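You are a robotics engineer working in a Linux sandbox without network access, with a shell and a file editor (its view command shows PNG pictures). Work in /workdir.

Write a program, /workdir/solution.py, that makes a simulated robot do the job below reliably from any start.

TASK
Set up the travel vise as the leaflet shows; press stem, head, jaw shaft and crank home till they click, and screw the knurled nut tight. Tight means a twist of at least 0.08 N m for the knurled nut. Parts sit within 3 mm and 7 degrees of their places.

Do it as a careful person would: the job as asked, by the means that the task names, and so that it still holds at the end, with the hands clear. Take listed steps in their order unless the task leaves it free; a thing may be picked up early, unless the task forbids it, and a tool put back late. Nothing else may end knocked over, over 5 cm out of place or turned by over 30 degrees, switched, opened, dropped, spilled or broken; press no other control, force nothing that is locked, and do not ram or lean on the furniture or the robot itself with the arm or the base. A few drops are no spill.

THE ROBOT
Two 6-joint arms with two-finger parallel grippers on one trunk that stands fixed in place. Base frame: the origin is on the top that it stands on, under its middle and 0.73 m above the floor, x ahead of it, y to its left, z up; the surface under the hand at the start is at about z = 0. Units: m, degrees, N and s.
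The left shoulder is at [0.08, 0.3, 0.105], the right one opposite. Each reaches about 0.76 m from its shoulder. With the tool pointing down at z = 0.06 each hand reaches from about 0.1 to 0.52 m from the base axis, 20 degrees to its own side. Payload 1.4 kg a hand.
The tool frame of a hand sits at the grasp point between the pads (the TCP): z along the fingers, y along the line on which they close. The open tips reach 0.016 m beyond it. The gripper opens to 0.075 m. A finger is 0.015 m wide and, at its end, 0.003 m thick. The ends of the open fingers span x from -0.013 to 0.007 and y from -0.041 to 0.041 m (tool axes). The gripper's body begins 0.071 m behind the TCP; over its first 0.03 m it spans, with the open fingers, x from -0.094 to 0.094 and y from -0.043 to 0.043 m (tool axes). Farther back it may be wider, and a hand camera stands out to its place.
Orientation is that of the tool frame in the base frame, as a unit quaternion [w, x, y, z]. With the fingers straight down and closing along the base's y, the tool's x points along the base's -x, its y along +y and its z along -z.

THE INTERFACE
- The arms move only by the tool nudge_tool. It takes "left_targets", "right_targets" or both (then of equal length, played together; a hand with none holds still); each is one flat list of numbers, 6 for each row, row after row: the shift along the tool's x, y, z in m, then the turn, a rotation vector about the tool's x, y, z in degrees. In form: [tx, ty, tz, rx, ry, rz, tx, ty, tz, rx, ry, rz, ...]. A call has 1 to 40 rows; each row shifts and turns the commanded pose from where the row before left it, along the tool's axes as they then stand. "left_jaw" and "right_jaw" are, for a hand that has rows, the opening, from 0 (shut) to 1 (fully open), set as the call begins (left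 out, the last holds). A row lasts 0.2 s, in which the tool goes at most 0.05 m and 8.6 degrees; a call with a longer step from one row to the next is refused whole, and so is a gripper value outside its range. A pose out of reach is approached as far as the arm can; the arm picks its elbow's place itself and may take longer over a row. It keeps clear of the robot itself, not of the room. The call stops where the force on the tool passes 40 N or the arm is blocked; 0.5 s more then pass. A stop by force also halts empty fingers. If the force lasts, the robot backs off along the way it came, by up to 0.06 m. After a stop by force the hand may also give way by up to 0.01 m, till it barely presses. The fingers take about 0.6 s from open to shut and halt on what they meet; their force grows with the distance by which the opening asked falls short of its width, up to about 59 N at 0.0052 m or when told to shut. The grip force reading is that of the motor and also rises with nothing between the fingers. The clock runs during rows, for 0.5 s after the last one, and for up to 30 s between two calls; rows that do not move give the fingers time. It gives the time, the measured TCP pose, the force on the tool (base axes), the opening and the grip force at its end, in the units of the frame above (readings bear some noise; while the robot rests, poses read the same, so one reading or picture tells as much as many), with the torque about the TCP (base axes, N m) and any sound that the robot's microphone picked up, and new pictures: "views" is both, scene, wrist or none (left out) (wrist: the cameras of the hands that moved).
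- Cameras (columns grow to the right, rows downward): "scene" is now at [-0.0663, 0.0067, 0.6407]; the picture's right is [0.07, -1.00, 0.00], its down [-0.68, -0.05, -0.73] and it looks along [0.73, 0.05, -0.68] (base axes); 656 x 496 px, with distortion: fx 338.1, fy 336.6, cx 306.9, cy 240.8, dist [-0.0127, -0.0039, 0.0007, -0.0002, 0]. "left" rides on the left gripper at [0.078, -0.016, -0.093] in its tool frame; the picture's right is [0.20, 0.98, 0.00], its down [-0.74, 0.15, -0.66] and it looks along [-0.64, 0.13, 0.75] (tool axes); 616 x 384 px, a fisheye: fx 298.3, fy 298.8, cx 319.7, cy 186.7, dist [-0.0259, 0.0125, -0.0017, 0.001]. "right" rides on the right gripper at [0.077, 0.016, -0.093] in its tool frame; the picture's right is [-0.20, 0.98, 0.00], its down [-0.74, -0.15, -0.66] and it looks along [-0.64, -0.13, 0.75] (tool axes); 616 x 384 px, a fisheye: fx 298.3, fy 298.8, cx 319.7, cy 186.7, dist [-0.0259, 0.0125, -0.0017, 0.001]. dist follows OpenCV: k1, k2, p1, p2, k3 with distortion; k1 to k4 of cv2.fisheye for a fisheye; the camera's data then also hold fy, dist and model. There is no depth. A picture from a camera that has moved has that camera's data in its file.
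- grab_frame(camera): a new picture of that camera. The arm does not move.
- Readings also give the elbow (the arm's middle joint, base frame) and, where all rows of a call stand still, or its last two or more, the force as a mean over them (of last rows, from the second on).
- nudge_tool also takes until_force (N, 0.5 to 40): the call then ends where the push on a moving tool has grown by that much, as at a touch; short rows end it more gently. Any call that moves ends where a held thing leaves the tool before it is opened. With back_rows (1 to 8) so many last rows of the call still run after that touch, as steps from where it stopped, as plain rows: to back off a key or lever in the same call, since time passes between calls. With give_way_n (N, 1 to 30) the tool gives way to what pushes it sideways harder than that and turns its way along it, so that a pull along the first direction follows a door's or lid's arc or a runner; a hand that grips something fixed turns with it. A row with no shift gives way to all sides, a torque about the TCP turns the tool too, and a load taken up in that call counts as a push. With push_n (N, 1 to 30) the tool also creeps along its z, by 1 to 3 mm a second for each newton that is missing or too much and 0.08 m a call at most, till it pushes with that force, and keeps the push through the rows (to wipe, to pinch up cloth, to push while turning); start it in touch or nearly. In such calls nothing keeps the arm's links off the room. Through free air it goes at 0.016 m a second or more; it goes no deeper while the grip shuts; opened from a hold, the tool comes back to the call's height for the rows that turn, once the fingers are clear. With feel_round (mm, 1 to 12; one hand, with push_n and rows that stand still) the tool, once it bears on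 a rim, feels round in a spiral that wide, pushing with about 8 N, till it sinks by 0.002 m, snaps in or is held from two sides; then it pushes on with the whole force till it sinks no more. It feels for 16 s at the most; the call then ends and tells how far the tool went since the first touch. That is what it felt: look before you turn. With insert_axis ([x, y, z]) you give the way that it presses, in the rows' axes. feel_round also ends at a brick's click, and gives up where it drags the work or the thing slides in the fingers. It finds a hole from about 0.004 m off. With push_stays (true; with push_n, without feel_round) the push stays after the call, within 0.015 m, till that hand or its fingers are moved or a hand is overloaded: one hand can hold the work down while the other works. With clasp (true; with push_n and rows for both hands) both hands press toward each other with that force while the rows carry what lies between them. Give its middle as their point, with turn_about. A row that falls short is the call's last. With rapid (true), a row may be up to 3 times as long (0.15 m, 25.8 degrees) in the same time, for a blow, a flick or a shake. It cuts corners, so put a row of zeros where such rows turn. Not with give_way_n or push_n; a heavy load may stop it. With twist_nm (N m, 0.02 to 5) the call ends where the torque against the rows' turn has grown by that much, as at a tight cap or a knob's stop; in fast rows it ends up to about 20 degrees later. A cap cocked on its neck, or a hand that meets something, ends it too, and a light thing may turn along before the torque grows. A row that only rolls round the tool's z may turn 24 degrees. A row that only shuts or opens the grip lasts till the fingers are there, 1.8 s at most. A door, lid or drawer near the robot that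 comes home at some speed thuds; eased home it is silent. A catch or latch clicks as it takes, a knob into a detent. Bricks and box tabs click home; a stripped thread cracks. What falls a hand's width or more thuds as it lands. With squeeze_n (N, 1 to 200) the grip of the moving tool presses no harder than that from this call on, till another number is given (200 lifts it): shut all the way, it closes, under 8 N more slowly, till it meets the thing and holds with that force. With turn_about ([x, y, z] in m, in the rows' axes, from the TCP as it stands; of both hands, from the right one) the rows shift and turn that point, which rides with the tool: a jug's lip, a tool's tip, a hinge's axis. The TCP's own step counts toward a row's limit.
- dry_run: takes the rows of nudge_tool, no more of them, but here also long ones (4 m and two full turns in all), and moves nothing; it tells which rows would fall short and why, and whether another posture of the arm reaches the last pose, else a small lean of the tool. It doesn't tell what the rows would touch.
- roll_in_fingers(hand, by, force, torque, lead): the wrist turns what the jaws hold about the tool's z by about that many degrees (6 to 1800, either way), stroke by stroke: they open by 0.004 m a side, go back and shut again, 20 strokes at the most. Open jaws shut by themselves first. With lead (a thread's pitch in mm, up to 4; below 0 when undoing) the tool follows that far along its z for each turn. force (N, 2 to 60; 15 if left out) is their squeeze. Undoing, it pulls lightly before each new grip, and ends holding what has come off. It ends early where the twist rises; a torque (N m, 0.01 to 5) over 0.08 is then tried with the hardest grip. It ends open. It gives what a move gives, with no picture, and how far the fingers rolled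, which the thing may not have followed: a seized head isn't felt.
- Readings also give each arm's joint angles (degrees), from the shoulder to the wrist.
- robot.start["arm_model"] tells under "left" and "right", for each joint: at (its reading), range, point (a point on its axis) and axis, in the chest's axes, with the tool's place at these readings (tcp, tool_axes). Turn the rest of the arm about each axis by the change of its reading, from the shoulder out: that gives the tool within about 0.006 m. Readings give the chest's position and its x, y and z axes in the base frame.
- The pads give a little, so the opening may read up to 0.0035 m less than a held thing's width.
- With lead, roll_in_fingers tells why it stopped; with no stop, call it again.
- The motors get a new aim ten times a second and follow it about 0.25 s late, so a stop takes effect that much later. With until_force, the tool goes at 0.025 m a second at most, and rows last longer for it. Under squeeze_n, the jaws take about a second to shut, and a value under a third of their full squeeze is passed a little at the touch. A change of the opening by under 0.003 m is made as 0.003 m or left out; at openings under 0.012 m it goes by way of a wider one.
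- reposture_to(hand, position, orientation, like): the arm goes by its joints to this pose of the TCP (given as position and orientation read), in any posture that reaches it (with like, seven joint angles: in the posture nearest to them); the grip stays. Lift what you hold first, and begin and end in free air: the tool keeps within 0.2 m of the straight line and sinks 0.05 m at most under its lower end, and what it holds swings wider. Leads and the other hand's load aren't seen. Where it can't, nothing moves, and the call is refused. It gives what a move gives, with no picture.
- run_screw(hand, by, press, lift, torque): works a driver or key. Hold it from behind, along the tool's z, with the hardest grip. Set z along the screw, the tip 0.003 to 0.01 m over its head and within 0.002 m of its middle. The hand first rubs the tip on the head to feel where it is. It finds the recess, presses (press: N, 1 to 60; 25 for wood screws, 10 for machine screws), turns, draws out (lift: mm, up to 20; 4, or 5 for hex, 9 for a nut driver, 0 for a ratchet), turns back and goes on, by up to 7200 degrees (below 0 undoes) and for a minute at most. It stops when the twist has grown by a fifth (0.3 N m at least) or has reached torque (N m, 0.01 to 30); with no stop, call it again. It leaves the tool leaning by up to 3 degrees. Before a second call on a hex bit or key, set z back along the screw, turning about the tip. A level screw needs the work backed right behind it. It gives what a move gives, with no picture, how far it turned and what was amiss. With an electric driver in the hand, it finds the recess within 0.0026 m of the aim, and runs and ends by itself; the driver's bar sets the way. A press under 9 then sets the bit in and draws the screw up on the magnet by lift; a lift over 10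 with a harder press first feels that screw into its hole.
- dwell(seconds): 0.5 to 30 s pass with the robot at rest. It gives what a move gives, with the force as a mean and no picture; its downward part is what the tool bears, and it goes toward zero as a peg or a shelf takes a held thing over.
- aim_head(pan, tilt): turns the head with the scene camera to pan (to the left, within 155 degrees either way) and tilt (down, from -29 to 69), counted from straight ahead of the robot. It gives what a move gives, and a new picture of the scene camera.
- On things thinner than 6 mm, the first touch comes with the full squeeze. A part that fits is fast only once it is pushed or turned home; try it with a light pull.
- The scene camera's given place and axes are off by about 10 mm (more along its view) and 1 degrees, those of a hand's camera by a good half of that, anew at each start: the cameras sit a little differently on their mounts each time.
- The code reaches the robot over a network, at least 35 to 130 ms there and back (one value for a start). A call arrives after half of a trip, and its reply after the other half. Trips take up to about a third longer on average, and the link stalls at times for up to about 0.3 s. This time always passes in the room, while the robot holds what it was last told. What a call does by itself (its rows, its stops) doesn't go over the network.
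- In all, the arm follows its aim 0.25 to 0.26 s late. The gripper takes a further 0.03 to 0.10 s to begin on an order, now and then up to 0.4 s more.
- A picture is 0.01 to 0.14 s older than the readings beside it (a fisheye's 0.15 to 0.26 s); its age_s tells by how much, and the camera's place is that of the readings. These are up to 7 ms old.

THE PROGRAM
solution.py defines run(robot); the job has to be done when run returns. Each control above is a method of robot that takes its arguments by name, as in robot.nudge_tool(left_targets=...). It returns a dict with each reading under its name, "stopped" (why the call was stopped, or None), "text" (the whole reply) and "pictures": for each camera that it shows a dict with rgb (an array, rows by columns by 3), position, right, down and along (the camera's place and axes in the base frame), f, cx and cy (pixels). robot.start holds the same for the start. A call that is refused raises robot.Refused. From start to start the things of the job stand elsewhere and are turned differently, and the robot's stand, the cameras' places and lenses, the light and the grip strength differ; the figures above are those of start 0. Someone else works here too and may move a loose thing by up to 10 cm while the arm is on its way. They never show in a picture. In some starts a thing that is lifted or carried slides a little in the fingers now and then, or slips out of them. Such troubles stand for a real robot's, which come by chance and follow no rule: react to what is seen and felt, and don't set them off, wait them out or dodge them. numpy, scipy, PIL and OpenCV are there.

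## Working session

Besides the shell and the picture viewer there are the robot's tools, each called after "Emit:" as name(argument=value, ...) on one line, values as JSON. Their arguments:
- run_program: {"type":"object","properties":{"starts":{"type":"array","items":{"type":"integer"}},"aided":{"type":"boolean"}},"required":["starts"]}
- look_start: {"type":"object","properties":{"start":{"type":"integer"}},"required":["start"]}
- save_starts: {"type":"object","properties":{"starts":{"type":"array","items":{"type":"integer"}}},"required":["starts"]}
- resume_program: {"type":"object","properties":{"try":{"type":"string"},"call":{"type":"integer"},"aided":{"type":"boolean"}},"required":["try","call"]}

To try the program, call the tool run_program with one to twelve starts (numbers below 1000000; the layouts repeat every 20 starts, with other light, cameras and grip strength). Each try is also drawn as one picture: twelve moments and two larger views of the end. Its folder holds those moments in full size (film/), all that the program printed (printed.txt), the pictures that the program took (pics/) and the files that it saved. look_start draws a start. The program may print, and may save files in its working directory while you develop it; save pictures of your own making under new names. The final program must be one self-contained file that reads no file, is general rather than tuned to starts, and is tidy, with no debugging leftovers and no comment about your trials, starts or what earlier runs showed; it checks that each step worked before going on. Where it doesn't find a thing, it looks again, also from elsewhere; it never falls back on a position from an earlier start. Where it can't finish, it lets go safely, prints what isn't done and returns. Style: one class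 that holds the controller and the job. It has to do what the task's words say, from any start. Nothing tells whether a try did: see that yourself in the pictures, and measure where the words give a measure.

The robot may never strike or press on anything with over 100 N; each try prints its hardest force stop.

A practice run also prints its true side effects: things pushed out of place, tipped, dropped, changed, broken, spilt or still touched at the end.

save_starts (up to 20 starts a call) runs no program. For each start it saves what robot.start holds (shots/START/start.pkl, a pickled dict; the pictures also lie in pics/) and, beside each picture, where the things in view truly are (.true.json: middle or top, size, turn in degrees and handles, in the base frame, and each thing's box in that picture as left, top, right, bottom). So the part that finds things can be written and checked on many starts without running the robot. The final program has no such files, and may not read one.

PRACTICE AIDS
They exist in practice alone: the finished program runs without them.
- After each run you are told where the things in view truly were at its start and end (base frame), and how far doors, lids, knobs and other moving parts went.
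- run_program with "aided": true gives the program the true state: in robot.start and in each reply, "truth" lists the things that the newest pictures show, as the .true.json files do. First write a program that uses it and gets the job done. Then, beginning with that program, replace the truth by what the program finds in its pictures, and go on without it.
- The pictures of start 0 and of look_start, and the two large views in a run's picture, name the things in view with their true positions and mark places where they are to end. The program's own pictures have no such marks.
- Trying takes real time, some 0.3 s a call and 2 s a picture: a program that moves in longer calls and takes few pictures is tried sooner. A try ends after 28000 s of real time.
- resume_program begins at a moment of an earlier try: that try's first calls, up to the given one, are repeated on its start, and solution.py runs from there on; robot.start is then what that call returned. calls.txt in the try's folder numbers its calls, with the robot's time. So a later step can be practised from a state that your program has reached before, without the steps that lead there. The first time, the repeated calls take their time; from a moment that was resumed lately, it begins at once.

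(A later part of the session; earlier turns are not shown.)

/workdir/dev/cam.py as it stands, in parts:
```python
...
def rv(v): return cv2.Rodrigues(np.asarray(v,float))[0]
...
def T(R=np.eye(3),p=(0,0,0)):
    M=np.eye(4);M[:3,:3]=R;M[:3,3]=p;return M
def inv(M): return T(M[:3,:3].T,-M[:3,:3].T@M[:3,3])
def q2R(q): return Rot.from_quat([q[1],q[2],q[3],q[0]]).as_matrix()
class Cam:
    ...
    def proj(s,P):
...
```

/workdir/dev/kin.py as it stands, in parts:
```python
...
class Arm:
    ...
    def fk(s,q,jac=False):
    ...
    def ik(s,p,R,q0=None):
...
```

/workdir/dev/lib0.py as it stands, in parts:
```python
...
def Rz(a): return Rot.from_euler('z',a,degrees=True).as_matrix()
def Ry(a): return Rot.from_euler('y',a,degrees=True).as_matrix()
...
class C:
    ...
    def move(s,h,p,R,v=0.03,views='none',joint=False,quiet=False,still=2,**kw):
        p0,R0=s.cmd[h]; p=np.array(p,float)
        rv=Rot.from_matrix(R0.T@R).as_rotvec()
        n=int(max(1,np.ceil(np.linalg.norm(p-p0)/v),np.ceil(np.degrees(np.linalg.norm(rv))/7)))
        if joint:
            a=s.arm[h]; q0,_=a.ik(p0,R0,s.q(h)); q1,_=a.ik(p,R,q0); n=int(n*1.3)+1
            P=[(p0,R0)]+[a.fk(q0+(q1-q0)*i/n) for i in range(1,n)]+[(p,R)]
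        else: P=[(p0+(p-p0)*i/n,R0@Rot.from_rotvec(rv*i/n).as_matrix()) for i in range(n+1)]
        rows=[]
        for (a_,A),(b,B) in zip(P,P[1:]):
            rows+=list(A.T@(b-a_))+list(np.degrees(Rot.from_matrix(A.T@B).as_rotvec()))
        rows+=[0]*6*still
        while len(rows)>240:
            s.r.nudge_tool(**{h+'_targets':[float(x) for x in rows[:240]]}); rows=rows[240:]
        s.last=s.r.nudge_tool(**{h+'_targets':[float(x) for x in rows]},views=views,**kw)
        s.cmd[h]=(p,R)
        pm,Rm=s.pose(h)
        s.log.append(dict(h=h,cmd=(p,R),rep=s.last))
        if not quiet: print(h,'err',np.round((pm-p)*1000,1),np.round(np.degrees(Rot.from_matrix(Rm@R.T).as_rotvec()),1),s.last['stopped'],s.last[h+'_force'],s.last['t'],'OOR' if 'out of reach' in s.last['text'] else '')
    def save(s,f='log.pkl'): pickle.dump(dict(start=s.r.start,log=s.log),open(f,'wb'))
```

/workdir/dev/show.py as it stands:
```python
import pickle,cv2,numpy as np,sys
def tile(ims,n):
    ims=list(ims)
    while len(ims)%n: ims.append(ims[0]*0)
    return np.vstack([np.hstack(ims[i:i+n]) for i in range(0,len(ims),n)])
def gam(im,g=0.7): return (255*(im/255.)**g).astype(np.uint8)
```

```bash
cd /workdir
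cat > solution.py <<'EOF'
import sys; sys.path.insert(0,'/workdir/dev')
from lib0 import *
def run(robot):
    c=C(robot)
    for h,y in(('left',.3),('right',-.3)):
        c.move(h,[0.25,y,0.13],D)
        c.move(h,[0.2,y*0.4,0.12],Rz(-np.sign(y)*90)@D,joint=True)
        for j in(1,.7,.4,.15,0):
            c.move(h,*c.cmd[h],still=5,views='wrist',**{h+'_jaw':j}); c.log[-1]['name']='jaw'
        c.move(h,[0.25,y,0.13],D,joint=True,**{h+'_jaw':1})
    if abs(robot.start['head pan, tilt'][1]-43.0)<.01:
        # outside views of the right hand
        c.move('left',[0.3,0.13,0.2],Rz(-90)@Ry(-50)@D,joint=True)
        for yaw,pitch,j in[(0,0,1),(90,0,1),(-90,0,1),(0,0,0),(90,0,0),(45,0,0.3)]:
            c.move('right',[0.25,-0.05,0.12],Rz(yaw)@Ry(-pitch)@D,joint=True,right_jaw=j,still=5)
            r=robot.grab_frame(camera='left'); c.log[-1]['name']='out'; c.log[-1]['pic']=r['pictures']['left']
            r=robot.grab_frame(camera='scene'); c.log[-1]['pic2']=r['pictures']['scene']
        print(r.keys())
        c.move('left',[0.25,0.3,0.13],D,joint=True)
        # stiffness: press on the table
        for R in (Rz(40)@D,Rz(40)@Ry(-30)@D,Rz(130)@Ry(-30)@D):
            c.move('right',[0.2,-0.15,0.04],R,joint=True,right_jaw=0)
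            for z in(0.02,0.012,0.005,0,-0.005,-0.01,-0.015,-0.02,-0.01,0.0,0.01,0.04):
                c.move('right',[0.2,-0.15,z],R,v=0.005,still=3); c.log[-1]['name']='press'
    c.save()
EOF
```

```text
(no output)
```

Emit:
run_program(starts=[0,7,8,15])

```text
start 0: the program crashed; ended at 55 s after 24 calls; force stops 0; side effects: none; picture: runs/005_start0/film.png
truly, at the start (base frame, m): vise pedestal middle [0.458, -0.019, 0.016], turned -177.0 degrees; brass sleeve middle [0.467, 0.079, 0.018], turned -114.0 degrees; bobbin rest middle [0.292, 0.137, 0.023], turned 70.0 degrees; sight screen middle [0.45, -0.23, 0.033], turned 129.0 degrees; square stem middle [0.485, 0.17, 0.06], turned -90.0 degrees; vise head middle [0.345, -0.186, 0.011], turned -93.0 degrees; jaw shaft middle [0.305, -0.03, 0.024], turned 90.0 degrees; rotary crank middle [0.421, 0.211, 0.008], turned 131.0 degrees; knurled nut middle [0.373, -0.12, 0.007], turned -169.0 degrees; sun gear middle [0.39, 0.315, 0.021], turned -80.0 degrees; crank knob middle [0.318, 0.312, 0.01], turned -90.0 degrees; planet gear middle [0.475, 0.325, 0.006], turned -67.0 degrees; planet gear middle [0.405, 0.39, 0.006], turned -44.0 degrees; crank arm middle [0.314, 0.397, 0.009], turned -102.0 degrees; planet gear middle [0.485, 0.405, 0.006], turned -90.0 degrees; pin cap middle [0.303, 0.49, 0.006], turned -90.0 degrees
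truly, at the end (base frame, m): vise pedestal middle [0.458, -0.019, 0.016], turned -177.0 degrees; brass sleeve middle [0.467, 0.079, 0.018], turned -114.0 degrees; bobbin rest middle [0.292, 0.137, 0.023], turned 70.0 degrees; sight screen middle [0.45, -0.23, 0.033], turned 129.0 degrees; square stem middle [0.485, 0.17, 0.06], turned -90.0 degrees; vise head middle [0.345, -0.186, 0.011], turned -93.0 degrees; jaw shaft middle [0.305, -0.03, 0.024], turned 90.0 degrees; rotary crank middle [0.421, 0.211, 0.008], turned 131.0 degrees; knurled nut middle [0.373, -0.12, 0.007], turned -169.0 degrees; crank knob middle [0.318, 0.312, 0.01], turned -90.0 degrees; sun gear middle [0.39, 0.315, 0.021], turned -80.0 degrees; planet gear middle [0.475, 0.325, 0.006], turned -67.0 degrees; crank arm middle [0.314, 0.397, 0.009], turned -102.0 degrees; planet gear middle [0.405, 0.39, 0.006], turned -44.0 degrees; planet gear middle [0.485, 0.405, 0.006], turned -90.0 degrees; travel vise leaflet middle [0.644, -0.02, 0.133], turned -90.0 degrees
left err [ 1.1 -0.7 -2.6] [-0.2  0.1  0.1] None [0.4, 0.0, 1.5] 2.0 
left err [-1.2  2.3  1.7] [0.2 0.2 0.6] None [-0.3, 0.4, 0.1] 6.3 
left err [-1.2  2.2  1.7] [0.2 0.2 0.6] None [0.1, 0.2, -1.4] 8.1 
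left err [-1.2  2.2  1.7] [0.2 0.2 0.6] None [0.3, 0.7, -0.7] 10.1 
left err [-1.2  2.1  1.8] [0.2 0.2 0.6] None [0.1, 0.9, -0.1] 12.1 
left err [-1.2  2.1  1.8] [0.2 0.2 0.6] None [-0.9, 1.3, -0.2] 14.1 
left err [-1.2  2.   1.8] [0.2 0.2 0.6] None [0.3, 0.4, -0.4] 16.1 
left err [ 0.3  0.2 -0.9] [ 0.2 -0.2 -0.3] None [0.4, -0.1, 1.0] 20.4 
right err [ 0.5  0.4 -1.1] [0.  0.2 0.1] None [0.6, -0.7, 0.4] 22.4 
right err [-1.4 -1.  -2.4] [ 0.   0.3 -0.8] None [0.2, -1.0, -0.7] 26.8 
right err [-1.4 -0.9 -2.4] [ 0.   0.3 -0.8] None [-0.4, -0.5, -0.7] 28.6 
right err [-1.7  0.5 -2.6] [-0.1  0.1 -0.2] None [0.7, -0.7, -0.8] 30.6 
right err [-1.6  0.5 -2.9] [-0.2  0.2 -0.3] None [-0.3, -0.2, -0.3] 32.6 
right err [-1.8  0.8 -2.9] [-0.3  0.2 -0.2] None [0.2, -0.9, 0.2] 34.6 
right err [-1.6  1.8 -2.1] [-0.2  0.2 -0.2] None [0.4, 0.0, -0.5] 36.5 
right err [ 0.7 -0.9  1.2] [-0.1 -0.1  0.5] None [0.0, 0.7, 0.4] 40.9 
left err [-1.3  1.8 -0.9] [0.6 0.7 0.5] None [-0.5, 0.4, -0.9] 45.9 
right err [-0.9  0.1  0.5] [0.2 0.3 0.1] None [-0.7, -0.6, -0.6] 49.9 
right err [-0.4 -1.1  0.1] [ 0.2  0.1 -0.5] None [-0.4, -0.3, 0.0] 55.1 
Traceback (most recent call last):
  File "solution.py", line 15, in run
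    c.move('right',[0.25,-0.05,0.12],Rz(yaw)@Ry(-pitch)@D,joint=True,right_jaw=j,still=5)
    ~~~~~~^^^^^^^^^^^^^^^^^^^^^^^^^^^^^^^^^^^^^^^^^^^^^^^^^^^^^^^^^^^^^^^^^^^^^^^^^^^^^^^
  File "/workdir/dev/lib0.py", line 33, in move
    s.last=s.r.nudge_tool(**{h+'_targets':[float(x) for x in rows]},views=views,**kw)
           ~~~~~~~~~~~~~~^^^^^^^^^^^^^^^^^^^^^^^^^^^^^^^^^^^^^^^^^^^^^^^^^^^^^^^^^^^^
Refused: row 34 steps farther than a row can; nothing moved

start 7: the program ran to its end; ended at 41 s after 16 calls; force stops 0; side effects: none; picture: runs/005_start7/film.png
truly, at the start (base frame, m): vise pedestal middle [0.372, 0.131, 0.016], turned 74.0 degrees; brass sleeve middle [0.505, 0.243, 0.018], turned -29.0 degrees; bobbin rest middle [0.353, -0.148, 0.023], turned -14.0 degrees; sight screen middle [0.203, -0.043, 0.033], turned -88.0 degrees; square stem middle [0.485, 0.17, 0.06], turned -90.0 degrees; vise head middle [0.363, -0.02, 0.011], turned -174.0 degrees; jaw shaft middle [0.305, -0.03, 0.024], turned 90.0 degrees; rotary crank middle [0.489, 0.045, 0.008], turned 8.0 degrees; knurled nut middle [0.236, 0.065, 0.007], turned -6.0 degrees; sun gear middle [0.39, 0.315, 0.021], turned -80.0 degrees; crank knob middle [0.318, 0.312, 0.01], turned -90.0 degrees; planet gear middle [0.475, 0.325, 0.006], turned -67.0 degrees; planet gear middle [0.405, 0.39, 0.006], turned -44.0 degrees; crank arm middle [0.314, 0.397, 0.009], turned -102.0 degrees; planet gear middle [0.485, 0.405, 0.006], turned -90.0 degrees; pin cap middle [0.303, 0.49, 0.006], turned -90.0 degrees
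truly, at the end (base frame, m): vise pedestal middle [0.372, 0.131, 0.016], turned 74.0 degrees; brass sleeve middle [0.505, 0.243, 0.018], turned -29.0 degrees; bobbin rest middle [0.353, -0.148, 0.023], turned -14.0 degrees; sight screen middle [0.203, -0.043, 0.033], turned -88.0 degrees; square stem middle [0.485, 0.17, 0.06], turned -90.0 degrees; vise head middle [0.363, -0.02, 0.011], turned -174.0 degrees; jaw shaft middle [0.305, -0.03, 0.024], turned 90.0 degrees; rotary crank middle [0.489, 0.045, 0.008], turned 8.0 degrees; knurled nut middle [0.236, 0.065, 0.007], turned -6.0 degrees; crank knob middle [0.318, 0.312, 0.01], turned -90.0 degrees; crank arm middle [0.314, 0.397, 0.009], turned -102.0 degrees; sun gear middle [0.39, 0.315, 0.021], turned -80.0 degrees; planet gear middle [0.405, 0.39, 0.006], turned -44.0 degrees; pin cap middle [0.303, 0.49, 0.006], turned -90.0 degrees; planet gear middle [0.475, 0.325, 0.006], turned -67.0 degrees; pin cap middle [0.299, 0.545, 0.006], turned -90.0 degrees
left err [-0.4  0.4 -0.1] [-0.2  0.1  0. ] None [1.0, -0.2, 0.3] 2.0 
left err [-0.5  1.3  0.6] [-0.2 -0.   0.5] None [-0.2, 0.5, 0.4] 6.3 
left err [-0.4  1.4  0.6] [-0.2 -0.   0.5] None [-0.5, -0.2, 0.1] 8.1 
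left err [-1.   1.  -0.4] [0.1 0.1 0.2] None [-0.8, 0.5, -0.4] 10.1 
left err [-0.6  1.4 -0.4] [0.1 0.1 0.4] None [-0.3, 0.0, -0.1] 12.1 
left err [-0.4  1.5 -0.4] [0.1 0.1 0.2] None [-0.5, 1.0, -0.8] 14.1 
left err [-0.7  1.2 -0.3] [0.1 0.1 0.2] None [0.2, -0.6, -0.3] 16.0 
left err [ 0.6 -0.4 -0.4] [ 0.2  0.  -0.6] None [1.3, 0.2, 0.0] 20.4 
right err [0.2 0.4 0.9] [0.2 0.3 0.1] None [1.2, 0.4, -0.1] 22.4 
right err [-2.1 -1.8  0.4] [ 0.   0.2 -0.5] None [-0.3, -1.4, -0.4] 26.8 
right err [-2.1 -1.8  0.4] [ 0.   0.2 -0.4] None [1.5, -1.2, -0.2] 28.6 
right err [-1.8 -1.1  0.5] [ 0.   0.2 -0.3] None [0.0, -0.2, -0.2] 30.5 
right err [-1.8 -1.1  0.5] [ 0.   0.3 -0.3] None [0.2, -0.8, -0.6] 32.5 
right err [-1.7 -1.   0.5] [ 0.   0.2 -0.2] None [0.3, 0.0, 0.8] 34.5 
right err [-1.7 -1.   0.5] [ 0.   0.2 -0.2] None [0.2, -0.9, -0.9] 36.5 
right err [0.8 1.5 0.1] [-0.3 -0.5  0.6] None [0.2, -0.2, 1.0] 41.0

start 8: the program ran to its end; ended at 42 s after 16 calls; force stops 0; side effects: none; picture: runs/005_start8/film.png
truly, at the start (base frame, m): vise pedestal middle [0.43, -0.117, 0.016], turned 46.0 degrees; brass sleeve middle [0.404, -0.243, 0.018], turned -12.0 degrees; bobbin rest middle [0.278, -0.329, 0.023], turned -78.0 degrees; sight screen middle [0.495, -0.361, 0.033], turned -24.0 degrees; square stem middle [0.485, 0.12, 0.06], turned -90.0 degrees; vise head middle [0.303, 0.141, 0.011], turned -11.0 degrees; jaw shaft middle [0.305, -0.08, 0.024], turned 90.0 degrees; rotary crank middle [0.552, 0.2, 0.008], turned -114.0 degrees; knurled nut middle [0.214, -0.015, 0.007], turned -163.0 degrees; sun gear middle [0.39, 0.265, 0.021], turned -80.0 degrees; planet gear middle [0.405, 0.34, 0.006], turned -44.0 degrees; planet gear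 middle [0.475, 0.275, 0.006], turned -67.0 degrees; crank knob middle [0.318, 0.262, 0.01], turned -90.0 degrees; crank arm middle [0.314, 0.347, 0.009], turned -102.0 degrees; planet gear middle [0.485, 0.355, 0.006], turned -90.0 degrees; pin cap middle [0.303, 0.44, 0.006], turned -90.0 degrees
truly, at the end (base frame, m): vise pedestal middle [0.43, -0.117, 0.016], turned 46.0 degrees; brass sleeve middle [0.404, -0.243, 0.018], turned -12.0 degrees; bobbin rest middle [0.278, -0.329, 0.023], turned -78.0 degrees; sight screen middle [0.495, -0.361, 0.033], turned -24.0 degrees; square stem middle [0.485, 0.12, 0.06], turned -90.0 degrees; vise head middle [0.303, 0.141, 0.011], turned -11.0 degrees; jaw shaft middle [0.305, -0.08, 0.024], turned 90.0 degrees; rotary crank middle [0.552, 0.2, 0.008], turned -114.0 degrees; knurled nut middle [0.214, -0.015, 0.007], turned -163.0 degrees; crank knob middle [0.318, 0.262, 0.01], turned -90.0 degrees; crank arm middle [0.314, 0.347, 0.009], turned -102.0 degrees; sun gear middle [0.39, 0.265, 0.021], turned -80.0 degrees; pin cap middle [0.303, 0.44, 0.006], turned -90.0 degrees; planet gear middle [0.405, 0.34, 0.006], turned -44.0 degrees; pin cap middle [0.299, 0.495, 0.006], turned -90.0 degrees; planet gear middle [0.475, 0.275, 0.006], turned -67.0 degrees
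left err [-0.2 -0.9 -0.5] [0.  0.3 0.1] None [0.3, 0.5, 0.9] 2.0 
left err [-1.5  1.1 -0.6] [0.1 0.2 0.6] None [0.2, 0.7, -0.6] 6.4 
left err [-1.5  1.1 -0.6] [0.1 0.2 0.6] None [-0.7, 0.6, -1.1] 8.2 
left err [-1.6  1.  -0.6] [-0.   0.2  0.6] None [0.8, 0.3, -0.5] 10.2 
left err [-1.6  0.9 -0.6] [-0.   0.2  0.6] None [0.3, -0.2, -0.4] 12.4 
left err [-1.3  1.  -0.7] [0.1 0.2 0.5] None [-0.3, -0.3, 0.2] 14.4 
left err [-1.5  0.8 -0.7] [0.1 0.2 0.4] None [0.0, -0.1, 0.2] 16.4 
left err [ 1.5  1.1 -0.7] [ 0.1  0.2 -0.5] None [-0.1, -0.5, -0.7] 20.8 
right err [2.4 1.4 0.6] [0.1 0.2 0.1] None [0.5, -0.8, 0.0] 22.8 
right err [ 0.  -0.8  0.6] [-0.1  0.2 -0.4] None [-0.7, -0.7, -0.3] 27.2 
right err [ 0.  -0.8  0.6] [-0.1  0.2 -0.4] None [-0.3, -0.2, -0.1] 29.0 
right err [ 0.1 -0.6  0.8] [-0.1  0.2 -0.3] None [0.4, 0.1, -0.3] 31.0 
right err [ 0.2 -0.6  0.8] [-0.1  0.2 -0.3] None [-0.3, 0.4, -0.3] 33.1 
right err [ 0.2 -0.6  0.8] [-0.1  0.2 -0.3] None [0.3, 0.0, -0.9] 35.1 
right err [ 0.2 -0.6  0.8] [-0.1  0.2 -0.3] None [0.6, -0.5, 0.8] 37.1 
right err [1.1 0.1 0.1] [-0.2  0.2  0.3] None [-0.8, 0.6, 0.9] 41.5

start 15: the program ran to its end; ended at 41 s after 16 calls; force stops 0; side effects: none; picture: runs/005_start15/film.png
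truly, at the start (base frame, m): vise pedestal middle [0.446, -0.103, 0.016], turned -96.0 degrees; brass sleeve middle [0.427, 0.056, 0.018], turned 149.0 degrees; bobbin rest middle [0.454, -0.46, 0.023], turned -14.0 degrees; sight screen middle [0.319, -0.324, 0.033], turned 177.0 degrees; square stem middle [0.485, 0.07, 0.06], turned -90.0 degrees; vise head middle [0.537, 0.161, 0.011], turned 172.0 degrees; jaw shaft middle [0.305, -0.13, 0.024], turned 90.0 degrees; rotary crank middle [0.312, 0.003, 0.008], turned 137.0 degrees; knurled nut middle [0.293, -0.235, 0.007], turned 69.0 degrees; planet gear middle [0.405, 0.29, 0.006], turned -44.0 degrees; sun gear middle [0.39, 0.215, 0.021], turned -80.0 degrees; crank arm middle [0.314, 0.297, 0.009], turned -102.0 degrees; planet gear middle [0.485, 0.305, 0.006], turned -90.0 degrees; planet gear middle [0.475, 0.225, 0.006], turned -67.0 degrees; crank knob middle [0.318, 0.212, 0.01], turned -90.0 degrees; pin cap middle [0.303, 0.39, 0.006], turned -90.0 degrees
truly, at the end (base frame, m): vise pedestal middle [0.446, -0.103, 0.016], turned -96.0 degrees; brass sleeve middle [0.427, 0.056, 0.018], turned 149.0 degrees; sight screen middle [0.319, -0.324, 0.033], turned 177.0 degrees; square stem middle [0.485, 0.07, 0.06], turned -90.0 degrees; vise head middle [0.537, 0.161, 0.011], turned 172.0 degrees; jaw shaft middle [0.305, -0.13, 0.024], turned 90.0 degrees; rotary crank middle [0.312, 0.003, 0.008], turned 137.0 degrees; knurled nut middle [0.293, -0.235, 0.007], turned 69.0 degrees; crank arm middle [0.314, 0.297, 0.009], turned -102.0 degrees; crank knob middle [0.318, 0.212, 0.01], turned -90.0 degrees; pin cap middle [0.303, 0.39, 0.006], turned -90.0 degrees; pin cap middle [0.299,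 0.445, 0.006], turned -90.0 degrees; planet gear middle [0.405, 0.29, 0.006], turned -44.0 degrees; sun gear middle [0.39, 0.215, 0.021], turned -80.0 degrees; gear base middle [0.41, 0.44, 0.018], turned -90.0 degrees; planet gear middle [0.485, 0.305, 0.006], turned -90.0 degrees
left err [ 1.1 -0.7 -1.5] [0.  0.2 0.1] None [-0.2, -1.3, -0.3] 2.0 
left err [-0.2  0.2  0.3] [-0.   0.2  0.2] None [0.7, 0.6, 1.0] 6.3 
left err [-0.2  0.2  0.5] [-0.   0.2  0.2] None [0.0, 0.9, -0.1] 8.1 
left err [-0.1  0.3  0.5] [-0.   0.2  0.2] None [-0.3, 0.8, -0.4] 10.1 
left err [-0.2  0.2  0.5] [-0.   0.2  0.2] None [0.0, 0.6, -0.5] 12.0 
left err [0.  0.3 0.4] [0.1 0.1 0.3] None [0.0, 0.4, 0.3] 14.0 
left err [-0.1  0.1  0.4] [0.1 0.1 0.2] None [0.0, -0.1, 0.1] 16.0 
left err [ 0.3 -1.2  0.9] [ 0.1 -0.1 -0.3] None [0.6, -0.1, 0.6] 20.3 
right err [1.  1.  3.1] [0.2 0.2 0. ] None [0.5, 0.3, 1.0] 22.3 
right err [-1.1 -1.5 -0.4] [-0.4  0.2 -0.4] None [-0.2, -1.4, -1.4] 26.7 
right err [-0.9 -1.3 -0.3] [-0.3  0.2 -0.4] None [0.0, 0.0, -0.4] 28.4 
right err [-0.1 -1.1 -0.2] [-0.2  0.2 -0.2] None [0.1, -0.2, -0.6] 30.4 
right err [-0.3 -1.1 -0.2] [-0.2  0.2 -0.2] None [0.3, 0.3, -0.4] 32.4 
right err [-0.4 -1.  -0.2] [-0.2  0.2 -0.2] None [0.2, -0.8, 0.5] 34.3 
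right err [-0.5 -0.9 -0.1] [-0.2  0.2 -0.2] None [0.0, -0.4, -0.7] 36.3 
right err [ 0.3  1.1 -1.2] [-0.2  0.   0.5] None [1.0, -0.4, 0.2] 40.7
```

```bash
cd /workdir; sed -i 's/if not quiet: print/if not quiet and s.last["stopped"]: print/' dev/lib0.py
cat > solution.py <<'EOF'
import sys; sys.path.insert(0,'/workdir/dev')
from lib0 import *
def run(robot):
    c=C(robot)
    c.move('right',[0.25,-0.3,0.13],D)
    for h,y in(('left',.3),('right',-.3)):
        c.move(h,[0.25,y,0.13],D)
        c.move(h,[0.2,y*0.4,0.12],Rz(-np.sign(y)*90)@D,joint=True)
        for j in(1,.7,.4,.15,0):
            c.move(h,*c.cmd[h],still=5,views='wrist',**{h+'_jaw':j}); c.log[-1]['name']='jaw'
        c.move(h,[0.25,y,0.13],D,joint=True,**{h+'_jaw':1})
    c.move('left',[0.27,0.12,0.2],Rz(-90)@Ry(-50)@D,joint=True)
    for yaw,pitch,j in[(0,0,1),(90,0,1),(150,0,1),(0,0,0),(90,0,0),(-45,0,0.3)]:
        c.move('right',[0.25,-0.05,0.12],Rz(yaw)@Ry(-pitch)@D,joint=True,right_jaw=j,still=5)
        r=robot.grab_frame(camera='left'); c.log[-1]['name']='out'; c.log[-1]['pic']=r['pictures']['left']
        r=robot.grab_frame(camera='scene'); c.log[-1]['pic2']=r['pictures']['scene']
    print(r.keys())
    c.move('left',[0.25,0.3,0.13],D,joint=True)
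    for R in (Rz(40)@D,Rz(40)@Ry(-30)@D,Rz(130)@Ry(-30)@D):
        c.move('right',[0.2,-0.15,0.04],R,joint=True,right_jaw=0)
        for z in(0.02,0.012,0.005,0,-0.005,-0.01,-0.015,-0.02,-0.01,0.0,0.01,0.04):
            c.move('right',[0.2,-0.15,z],R,v=0.005,still=3); c.log[-1]['name']='press'
    c.save()
EOF
```

```text
(no output)
```

Emit:
run_program(starts=[0])

```text
start 0: the program ran to its end; ended at 142 s after 76 calls; force stops 0; side effects: none; picture: runs/006_start0/film.png
truly, at the start (base frame, m): vise pedestal middle [0.458, -0.019, 0.016], turned -177.0 degrees; brass sleeve middle [0.467, 0.079, 0.018], turned -114.0 degrees; bobbin rest middle [0.292, 0.137, 0.023], turned 70.0 degrees; sight screen middle [0.45, -0.23, 0.033], turned 129.0 degrees; square stem middle [0.485, 0.17, 0.06], turned -90.0 degrees; vise head middle [0.345, -0.186, 0.011], turned -93.0 degrees; jaw shaft middle [0.305, -0.03, 0.024], turned 90.0 degrees; rotary crank middle [0.421, 0.211, 0.008], turned 131.0 degrees; knurled nut middle [0.373, -0.12, 0.007], turned -169.0 degrees; sun gear middle [0.39, 0.315, 0.021], turned -80.0 degrees; crank knob middle [0.318, 0.312, 0.01], turned -90.0 degrees; planet gear middle [0.475, 0.325, 0.006], turned -67.0 degrees; planet gear middle [0.405, 0.39, 0.006], turned -44.0 degrees; crank arm middle [0.314, 0.397, 0.009], turned -102.0 degrees; planet gear middle [0.485, 0.405, 0.006], turned -90.0 degrees; pin cap middle [0.303, 0.49, 0.006], turned -90.0 degrees
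truly, at the end (base frame, m): vise pedestal middle [0.458, -0.019, 0.016], turned -177.0 degrees; brass sleeve middle [0.467, 0.079, 0.018], turned -114.0 degrees; bobbin rest middle [0.292, 0.137, 0.023], turned 70.0 degrees; sight screen middle [0.45, -0.23, 0.033], turned 129.0 degrees; square stem middle [0.485, 0.17, 0.06], turned -90.0 degrees; vise head middle [0.345, -0.186, 0.011], turned -93.0 degrees; jaw shaft middle [0.305, -0.03, 0.024], turned 90.0 degrees; rotary crank middle [0.421, 0.211, 0.008], turned 131.0 degrees; knurled nut middle [0.373, -0.12, 0.007], turned -169.0 degrees; crank knob middle [0.318, 0.312, 0.01], turned -90.0 degrees; crank arm middle [0.314, 0.397, 0.009], turned -102.0 degrees; sun gear middle [0.39, 0.315, 0.021], turned -80.0 degrees; planet gear middle [0.405, 0.39, 0.006], turned -44.0 degrees; pin cap middle [0.303, 0.49, 0.006], turned -90.0 degrees; planet gear middle [0.475, 0.325, 0.006], turned -67.0 degrees; pin cap middle [0.299, 0.545, 0.006], turned -90.0 degrees
dict_keys(['stopped', 'text', 'taken', 'pictures'])
```

```bash
cd /workdir; cat > dev/t4.py <<'EOF'
import sys,pickle; sys.path.insert(0,'/workdir/dev')
from cam import *
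from show import *
from kin import Arm
np.set_printoptions(precision=2,suppress=True,linewidth=170)
d=pickle.load(open('/workdir/runs/006_start0/log.pkl','rb'))
cv2.imwrite('/workdir/v/a.png',tile([gam(l['pic']['rgb'][::-1,::-1,::-1]) for l in d['log'] if l.get('name')=='out'],3))
X=[];Y=[]
for f in('006','004'):
  d=pickle.load(open('/workdir/runs/%s_start0/log.pkl'%f,'rb'))
  for i,l in enumerate(d['log']):
    h=l['h'];r=l['rep']
    if l.get('name')=='press' or np.linalg.norm(r[h+'_force'])>4:
        a=Arm(d['start'],h); q=np.radians(np.array(r[h+'_joint angles'])[[0,1,3,4,5,6]])
        qc,_=a.ik(*l['cmd'],q); J=a.fk(q,True)[2]
        F=r.get(h+'_mean force',r[h+'_force'])
        tau=-J.T@np.r_[F,r[h+'_ft_torque']]
        X.append(qc-q);Y.append(tau)
        if i%2==0 or f=='004': print(np.array(F),np.degrees(qc-q),tau,r[h+'_position'][2])
X=np.array(X);Y=np.array(Y)
for j in range(6):
    k=np.polyfit(X[:,j],Y[:,j],1); print(j,k,np.std(Y[:,j]-np.polyval(k,X[:,j])))
EOF
python3 dev/t4.py
```

```text
[0.05 0.33 0.66] [-0.15  0.22  0.01 -0.13  0.   -0.35] [-0.06  0.17  0.24  0.06  0.03  0.01] 0.0204
[0.43 0.79 9.64] [-0.05  1.2   1.64 -2.74  0.   -0.25] [-0.06  1.92  2.11 -0.16  0.11 -0.  ] 0.0159
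[ 0.45  1.14 19.92] [ 0.05  2.35  2.86 -5.11  0.   -0.25] [-0.11  3.87  4.09 -0.53  0.15 -0.01] 0.0153
[-0.05 -0.03 27.61] [-0.05  3.71  3.9  -7.61  0.   -0.25] [ 0.02  5.22  5.09 -1.11  0.1  -0.02] 0.014
[ 0.87  0.84 24.58] [-0.15  3.02  3.39 -6.31  0.   -0.25] [ 0.03  4.77  4.99 -0.68  0.06 -0.02] 0.0148
[0.47 0.26 6.4 ] [-0.15  0.69  0.96 -1.45  0.   -0.25] [ 0.07  1.26  1.37 -0.13 -0.   -0.04] 0.0161
[-0.2 -0.4 -0.6] [ 0.23  1.71  2.19 -3.7   0.15  0.15] [-0.01 -0.17 -0.35 -0.17  0.02  0.03] 0.024
[-1.1  0.2  0.6] [ 0.23  3.4   4.4  -7.6   0.15  0.15] [-0.15  0.07  0.02 -0.08  0.13 -0.07] 0.0239
[-1.   0.   0.2] [  0.23   5.09   6.18 -11.07   0.15   0.15] [-0.16 -0.04 -0.17 -0.16  0.13 -0.02] 0.0239
[-0.28  0.15  0.31] [  0.23   7.07   7.79 -14.76   0.15   0.15] [-0.04  0.02  0.05 -0.02  0.05 -0.04] 0.0238
[ 0.23  0.12 -0.41] [ -0.07   4.8    7.82 -13.02   0.05  -0.05] [-0.02 -0.05 -0.06  0.03  0.01  0.03] 0.0406
[-0.57  0.01 -1.06] [  0.03   1.78   8.61 -10.79   0.05   0.05] [-0.09 -0.22 -0.46 -0.19  0.1  -0.03] 0.0802
[-0.5  0.6 -0.9] [-13.45  23.91  -2.14   8.39 -31.34 -95.12] [-0.11 -0.1  -0.21  0.02  0.1  -0.06] 0.0791
[-1.6  0.4 -0.8] [-13.45  25.6    0.18   4.28 -31.34 -95.12] [-0.27 -0.15 -0.44 -0.22  0.24 -0.07] 0.0792
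[-0.8  0.  -0.5] [-13.45  26.97   1.62   1.46 -31.34 -95.12] [-0.1  -0.08 -0.27 -0.14  0.09 -0.03] 0.0792
[-0.9 -0.3 -0.2] [-13.45  28.49   2.99  -1.41 -31.34 -95.12] [-0.08 -0.04 -0.25 -0.19  0.1  -0.04] 0.0793
[-0.43 -0.59 -0.49] [-13.55  27.51   4.42  -1.97 -31.34 -95.12] [ 0.05 -0.1  -0.33 -0.21 -0.05 -0.01] 0.0881
[-0.15 -0.44 -0.7 ] [-13.45  24.27   6.53  -0.84 -31.24 -95.02] [ 0.04 -0.13 -0.32 -0.15 -0.03  0.01] 0.109
[-3.23 -4.3   1.5 ] [-1.63  0.53 -0.25 -1.53  2.6   1.26] [-2.2   0.72  0.16 -0.13  0.55  0.14] 0.0524
[  2.7  -19.49  -2.13] [-5.36 -1.64  1.12  5.52 11.6   4.59] [-7.78 -0.71  1.72  1.51  2.26  0.71] 0.055
[ 1.56 -4.28  2.67] [-0.58  0.44  1.53  4.57  4.8  -0.67] [-1.61  1.26  1.5   0.75  0.83 -0.19] 0.0625
[11.08 -0.73  3.78] [ 0.47  0.52  1.57  8.92 -2.5   1.96] [ 1.27  1.45  2.79  2.05 -0.45  0.23] 0.0782
0 [ 0.21 -0.26] 1.290784475443776
1 [-3.17  1.4 ] 1.6021907425150301
2 [-5.16  1.18] 1.7811878287885832
3 [2.56 0.02] 0.4745606838616718
4 [0.41 0.18] 0.37216073706837083
5 [0.03 0.03] 0.12487925966285993
```

View /workdir/v/a.png

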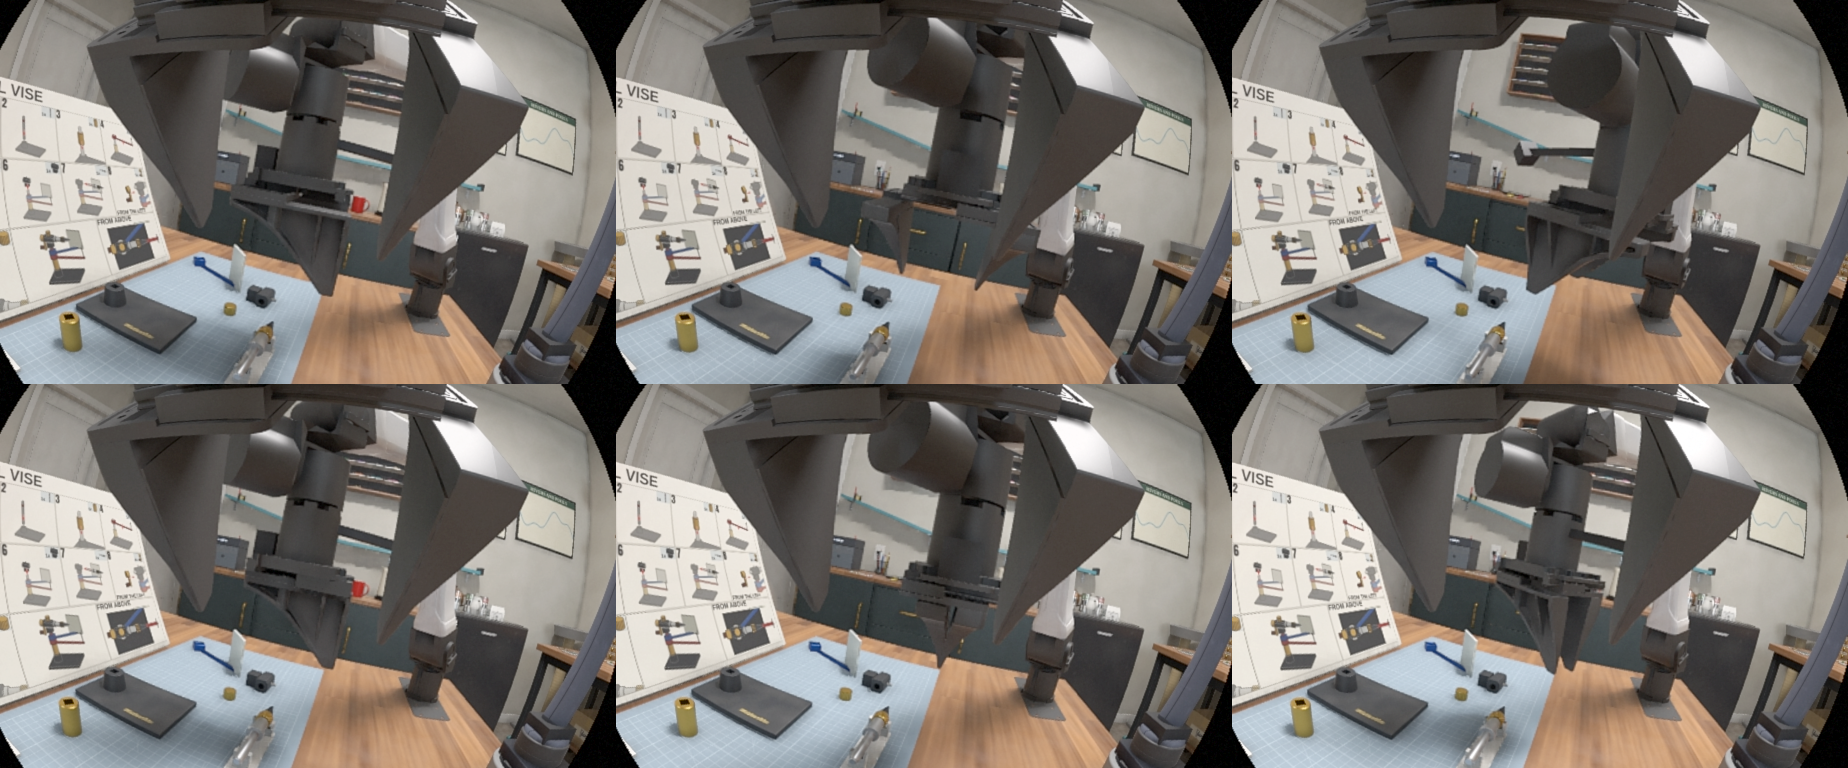

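```bash
cd /workdir; python3 - <<'EOF'
import pickle
d=pickle.load(open('/workdir/runs/006_start0/log.pkl','rb'))
seen=set()
for i,l in enumerate(d['log']):
    for t in l['rep']['text'].split('\n'):
        if not t.startswith(('left_','right_','t:','chest','head')) and 'joints allow' not in t and t[:60] not in seen:
            seen.add(t[:60]); print(i,t[:260])
print([k for k in l['rep']])
print([ (l['rep'][l['h']+'_gripper_width'],l['rep'][l['h']+'_grasp_force']) for l in d['log'] if l.get('name')=='jaw'])
import sys; sys.path.insert(0,'dev')
from show import *
ims=[gam(l['rep']['pictures'][l['h']]['rgb'][::-1,::-1,::-1]) for l in d['log'] if l.get('name')=='jaw']
cv2.imwrite('v/a.png',tile([cv2.resize(ims[i][:300,90:540],None,fx=2,fy=2,interpolation=cv2.INTER_CUBIC) for i in (5,7,9,0)],2))
EOF
```

```text
40 right hand out of reach, approached as far as the arm can: row 1 (row 1: the arm would meet the robot's body; short by 0.004 m and 0.0 degrees)
['stopped', 'text', 't', 'left_position', 'left_orientation', 'left_force', 'left_mean force', 'left_ft_torque', 'left_gripper_width', 'left_grasp_force', 'left_joint angles', 'left_elbow', 'right_position', 'right_orientation', 'right_force', 'right_mean force', 'right_ft_torque', 'right_gripper_width', 'right_grasp_force', 'right_joint angles', 'right_elbow', "right joints allow a turn about the tool's z of", 'chest position', 'chest axes', 'head pan, tilt', 'pictures']
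[(0.0751, 0.1), (0.0529, 0.0), (0.03, 0.0), (0.0111, 0.1), (0.0, 45.2), (0.0751, 0.0), (0.0529, 0.0), (0.03, 0.1), (0.0111, 0.1), (0.0, 45.7)]
```

View /workdir/v/a.png

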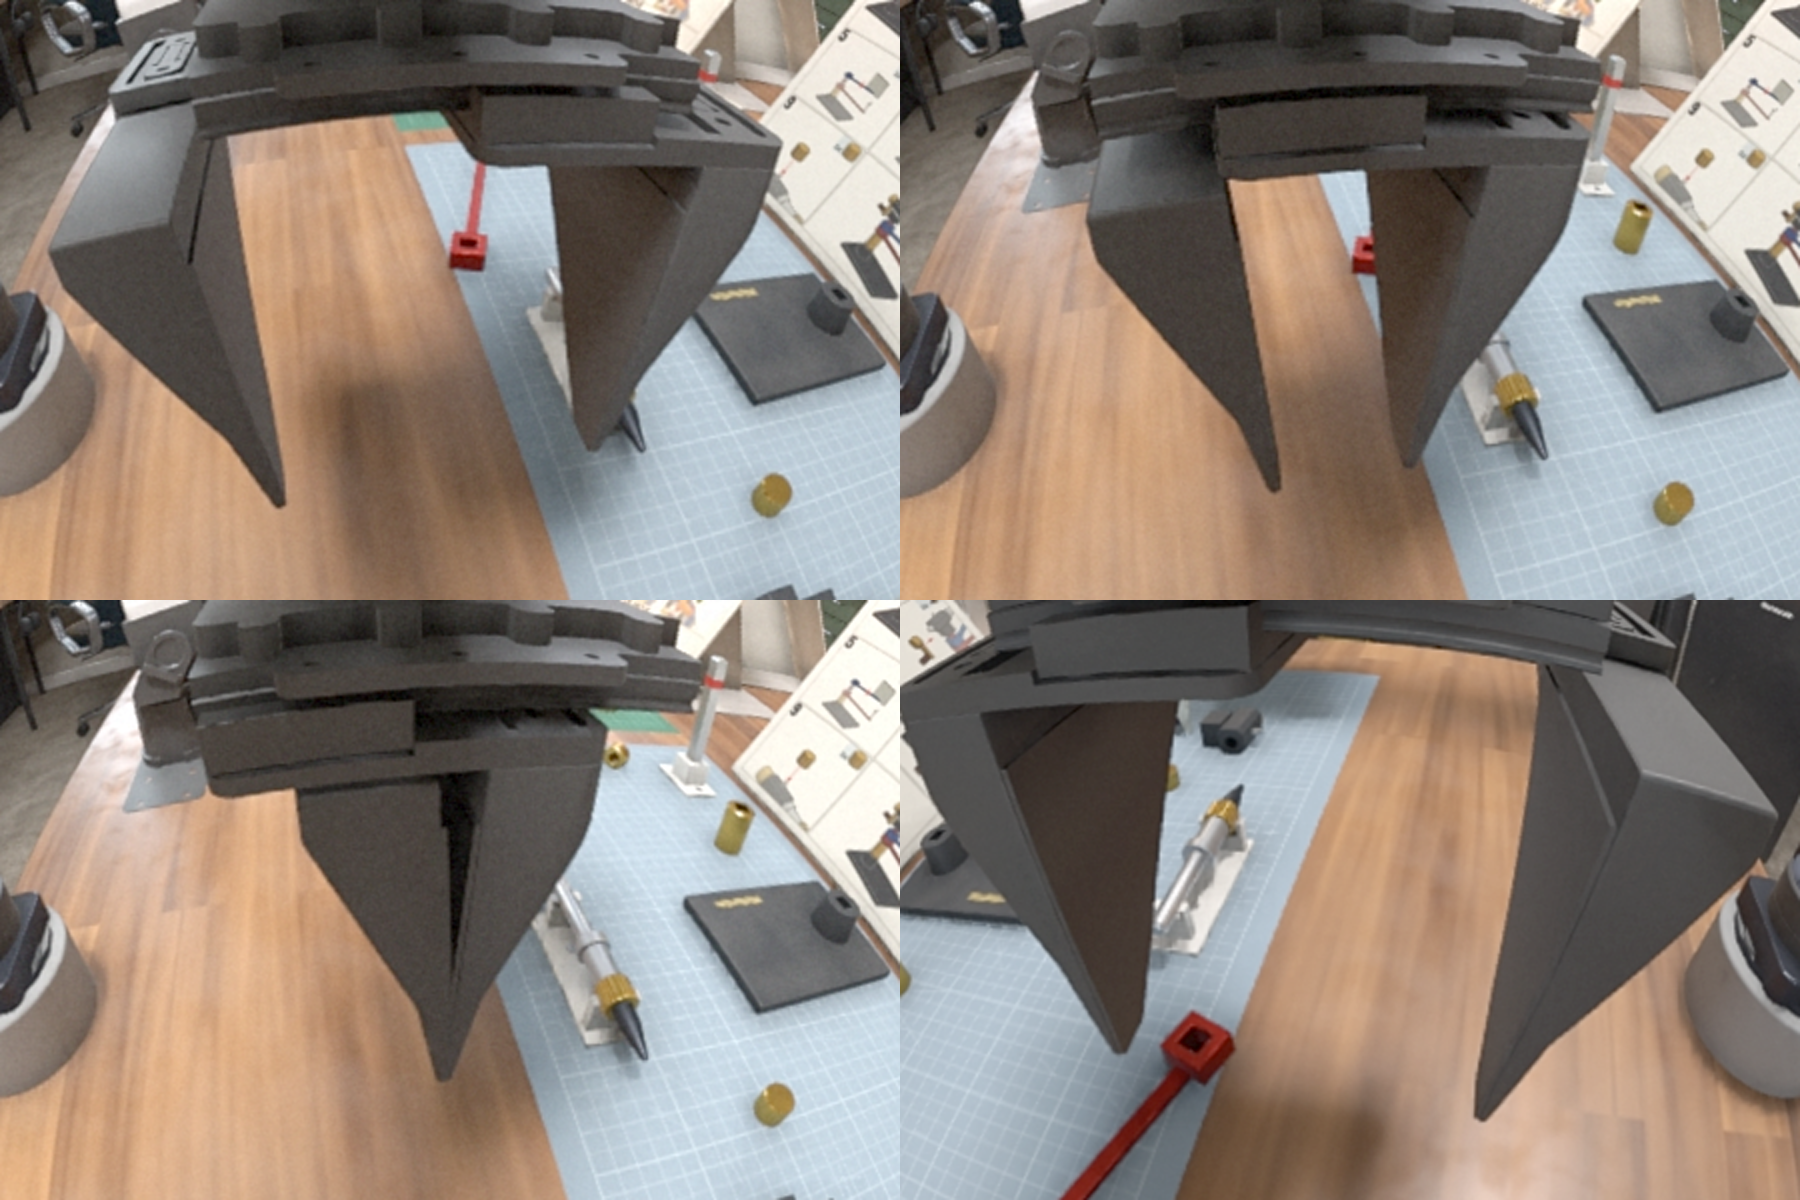

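```bash
cd /workdir; cat > dev/t5.py <<'EOF'
import sys,pickle; sys.path.insert(0,'/workdir/dev')
from cam import *
from scipy.optimize import least_squares
np.set_printoptions(precision=1,suppress=True,linewidth=170)
d=pickle.load(open('/workdir/runs/006_start0/log.pkl','rb'))
L=[l for l in d['log'] if l.get('name')=='jaw']
# picks in the 2x upright montage: views: 0 right75, 1 right30, 2 right0, 3 left75
off=[(0,0),(900,0),(0,600),(900,600)]; idx=[5,7,9,0]
picks={'Atip':{0:(284,502),1:(1279,487),3:(1477,1115)},
'Atipo':{0:(276,505),1:(1271,491),3:(1485,1119)},
'Akink':{0:(228,440),1:(1240,437),2:(417,1003),3:(1546,1043)},
'Aolow':{0:(66,290),1:(1098,262),2:(302,842),3:(1765,868)},
'Aohigh':{0:(52,250),1:(1088,212),3:(1777,815)},
'Ainner':{0:(168,222),3:(1641,772)},
'Apad':{0:(190,265),1:(1238,240),2:(446,826),3:(1611,825)},
'Btip':{0:(596,450),1:(1413,467),3:(1119,1053)},
'Btipfar':{0:(586,447),1:(1405,463),3:(1127,1048)},
'Bfarkink':{0:(570,400),1:(1390,415),3:(1143,1003)},
'Bpad':{0:(683,213),1:(1478,218),2:(474,820),3:(1003,772)},
'Btopin':{0:(703,167),1:(1494,166),2:(486,771),3:(981,712)},
'Btopout':{0:(768,170),1:(1578,167),2:(600,766)},
'Bolow':{0:(752,232),1:(1565,228),2:(586,838),3:(925,808)},
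'Bkink':{0:(630,392),1:(1455,400),2:(473,1003),3:(1068,985)},
'Bplate':{0:(478,163),1:(1222,180),2:(213,796),3:(1255,690)},
'Bplateo':{0:(780,143),1:(1586,130),2:(607,728)},
}
V=[]
for i in idx:
    l=L[i];h=l['h'];r=l['rep'];c=Cam(r['pictures'][h]); V.append((c,inv(T(q2R(r[h+'_orientation']),r[h+'_position']))@c.T,r[h+'_gripper_width'],h))
N=list(picks)
def res(x):
    o=[]
    for k,n in enumerate(N):
        for v,(a,b) in picks[n].items():
            c,M,w,h=V[v]; m=x[:6] if h=='right' else x[6:12]
            M=M@T(rv(np.radians(m[:3])),m[3:]/1000)
            p=x[12+3*k:15+3*k]/1000+[0,w/2*(1 if n[0]=='A' else -1),0]
            if h=='left': p=p*[1,-1,1]
            uv=c.proj(inv(M)[:3]@np.r_[p,1])
            o+=list(uv-[615-((a-off[v][0]-.5)/2+90),383-(b-off[v][1]-.5)/2])
    P=dict(zip(N,x[12:].reshape(-1,3)))
    o+=[P['Atip'][1],P['Btip'][1],P['Atip'][2]-16,P['Btip'][2]-16,P['Btipfar'][2]-16,P['Apad'][1],P['Bpad'][1],P['Bfarkink'][1],P['Btipfar'][1]]
    return np.r_[o,x[:12]/np.tile([.5,.5,.5,3,3,8],2)*.5,x[12:]*0.002]
x0=np.r_[np.zeros(12),np.tile([0,5,-20],len(N))]
r=least_squares(res,x0,loss='soft_l1'); x=r.x
print(x[:12],np.abs(r.fun).max(),r.fun.std())
for k,n in enumerate(N): print(n,x[12+3*k:15+3*k])
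EOF
python3 dev/t5.py; python3 - <<'EOF'
import sys; sys.path.insert(0,'/workdir/dev')
from show import *
d=pickle.load(open('/workdir/runs/006_start0/log.pkl','rb'))
O=[l for l in d['log'] if l.get('name')=='out']
cv2.imwrite('/workdir/v/a.png',tile([cv2.resize(gam(O[i]['pic']['rgb'][::-1,::-1,::-1][10:310,210:410],.5),None,fx=2.2,fy=2.2,interpolation=cv2.INTER_CUBIC) for i in (0,3,4,5)],4))
EOF
```

```text
[ -0.1   0.2  -0.2   4.9  -0.8 -13.3   0.1   0.    0.4  -1.8  -1.5   7.9] 6.8728974859734535 1.352115030801222
Atip [11.1  0.7 15.9]
Atipo [11.3  2.7 16.6]
Akink [ 11.9   7.1 -11. ]
Aolow [ 14.8  24.3 -55.2]
Aohigh [ 11.6  24.9 -60.8]
Ainner [ 11.8   5.  -61. ]
Apad [ 12.9   3.2 -53.9]
Btip [11.7 -1.5 15.8]
Btipfar [ 9.9 -0.1 16.2]
Bfarkink [-2.6  0.  13.5]
Bpad [ 13.9  -1.2 -54.6]
Btopin [ 13.8  -2.4 -63.7]
Btopout [  9.  -23.3 -61.1]
Bolow [ 12.7 -21.4 -49.3]
Bkink [12.2 -5.3 -7.7]
Bplate [ 11.5  35.7 -63.7]
Bplateo [  9.9 -22.7 -68.4]
```

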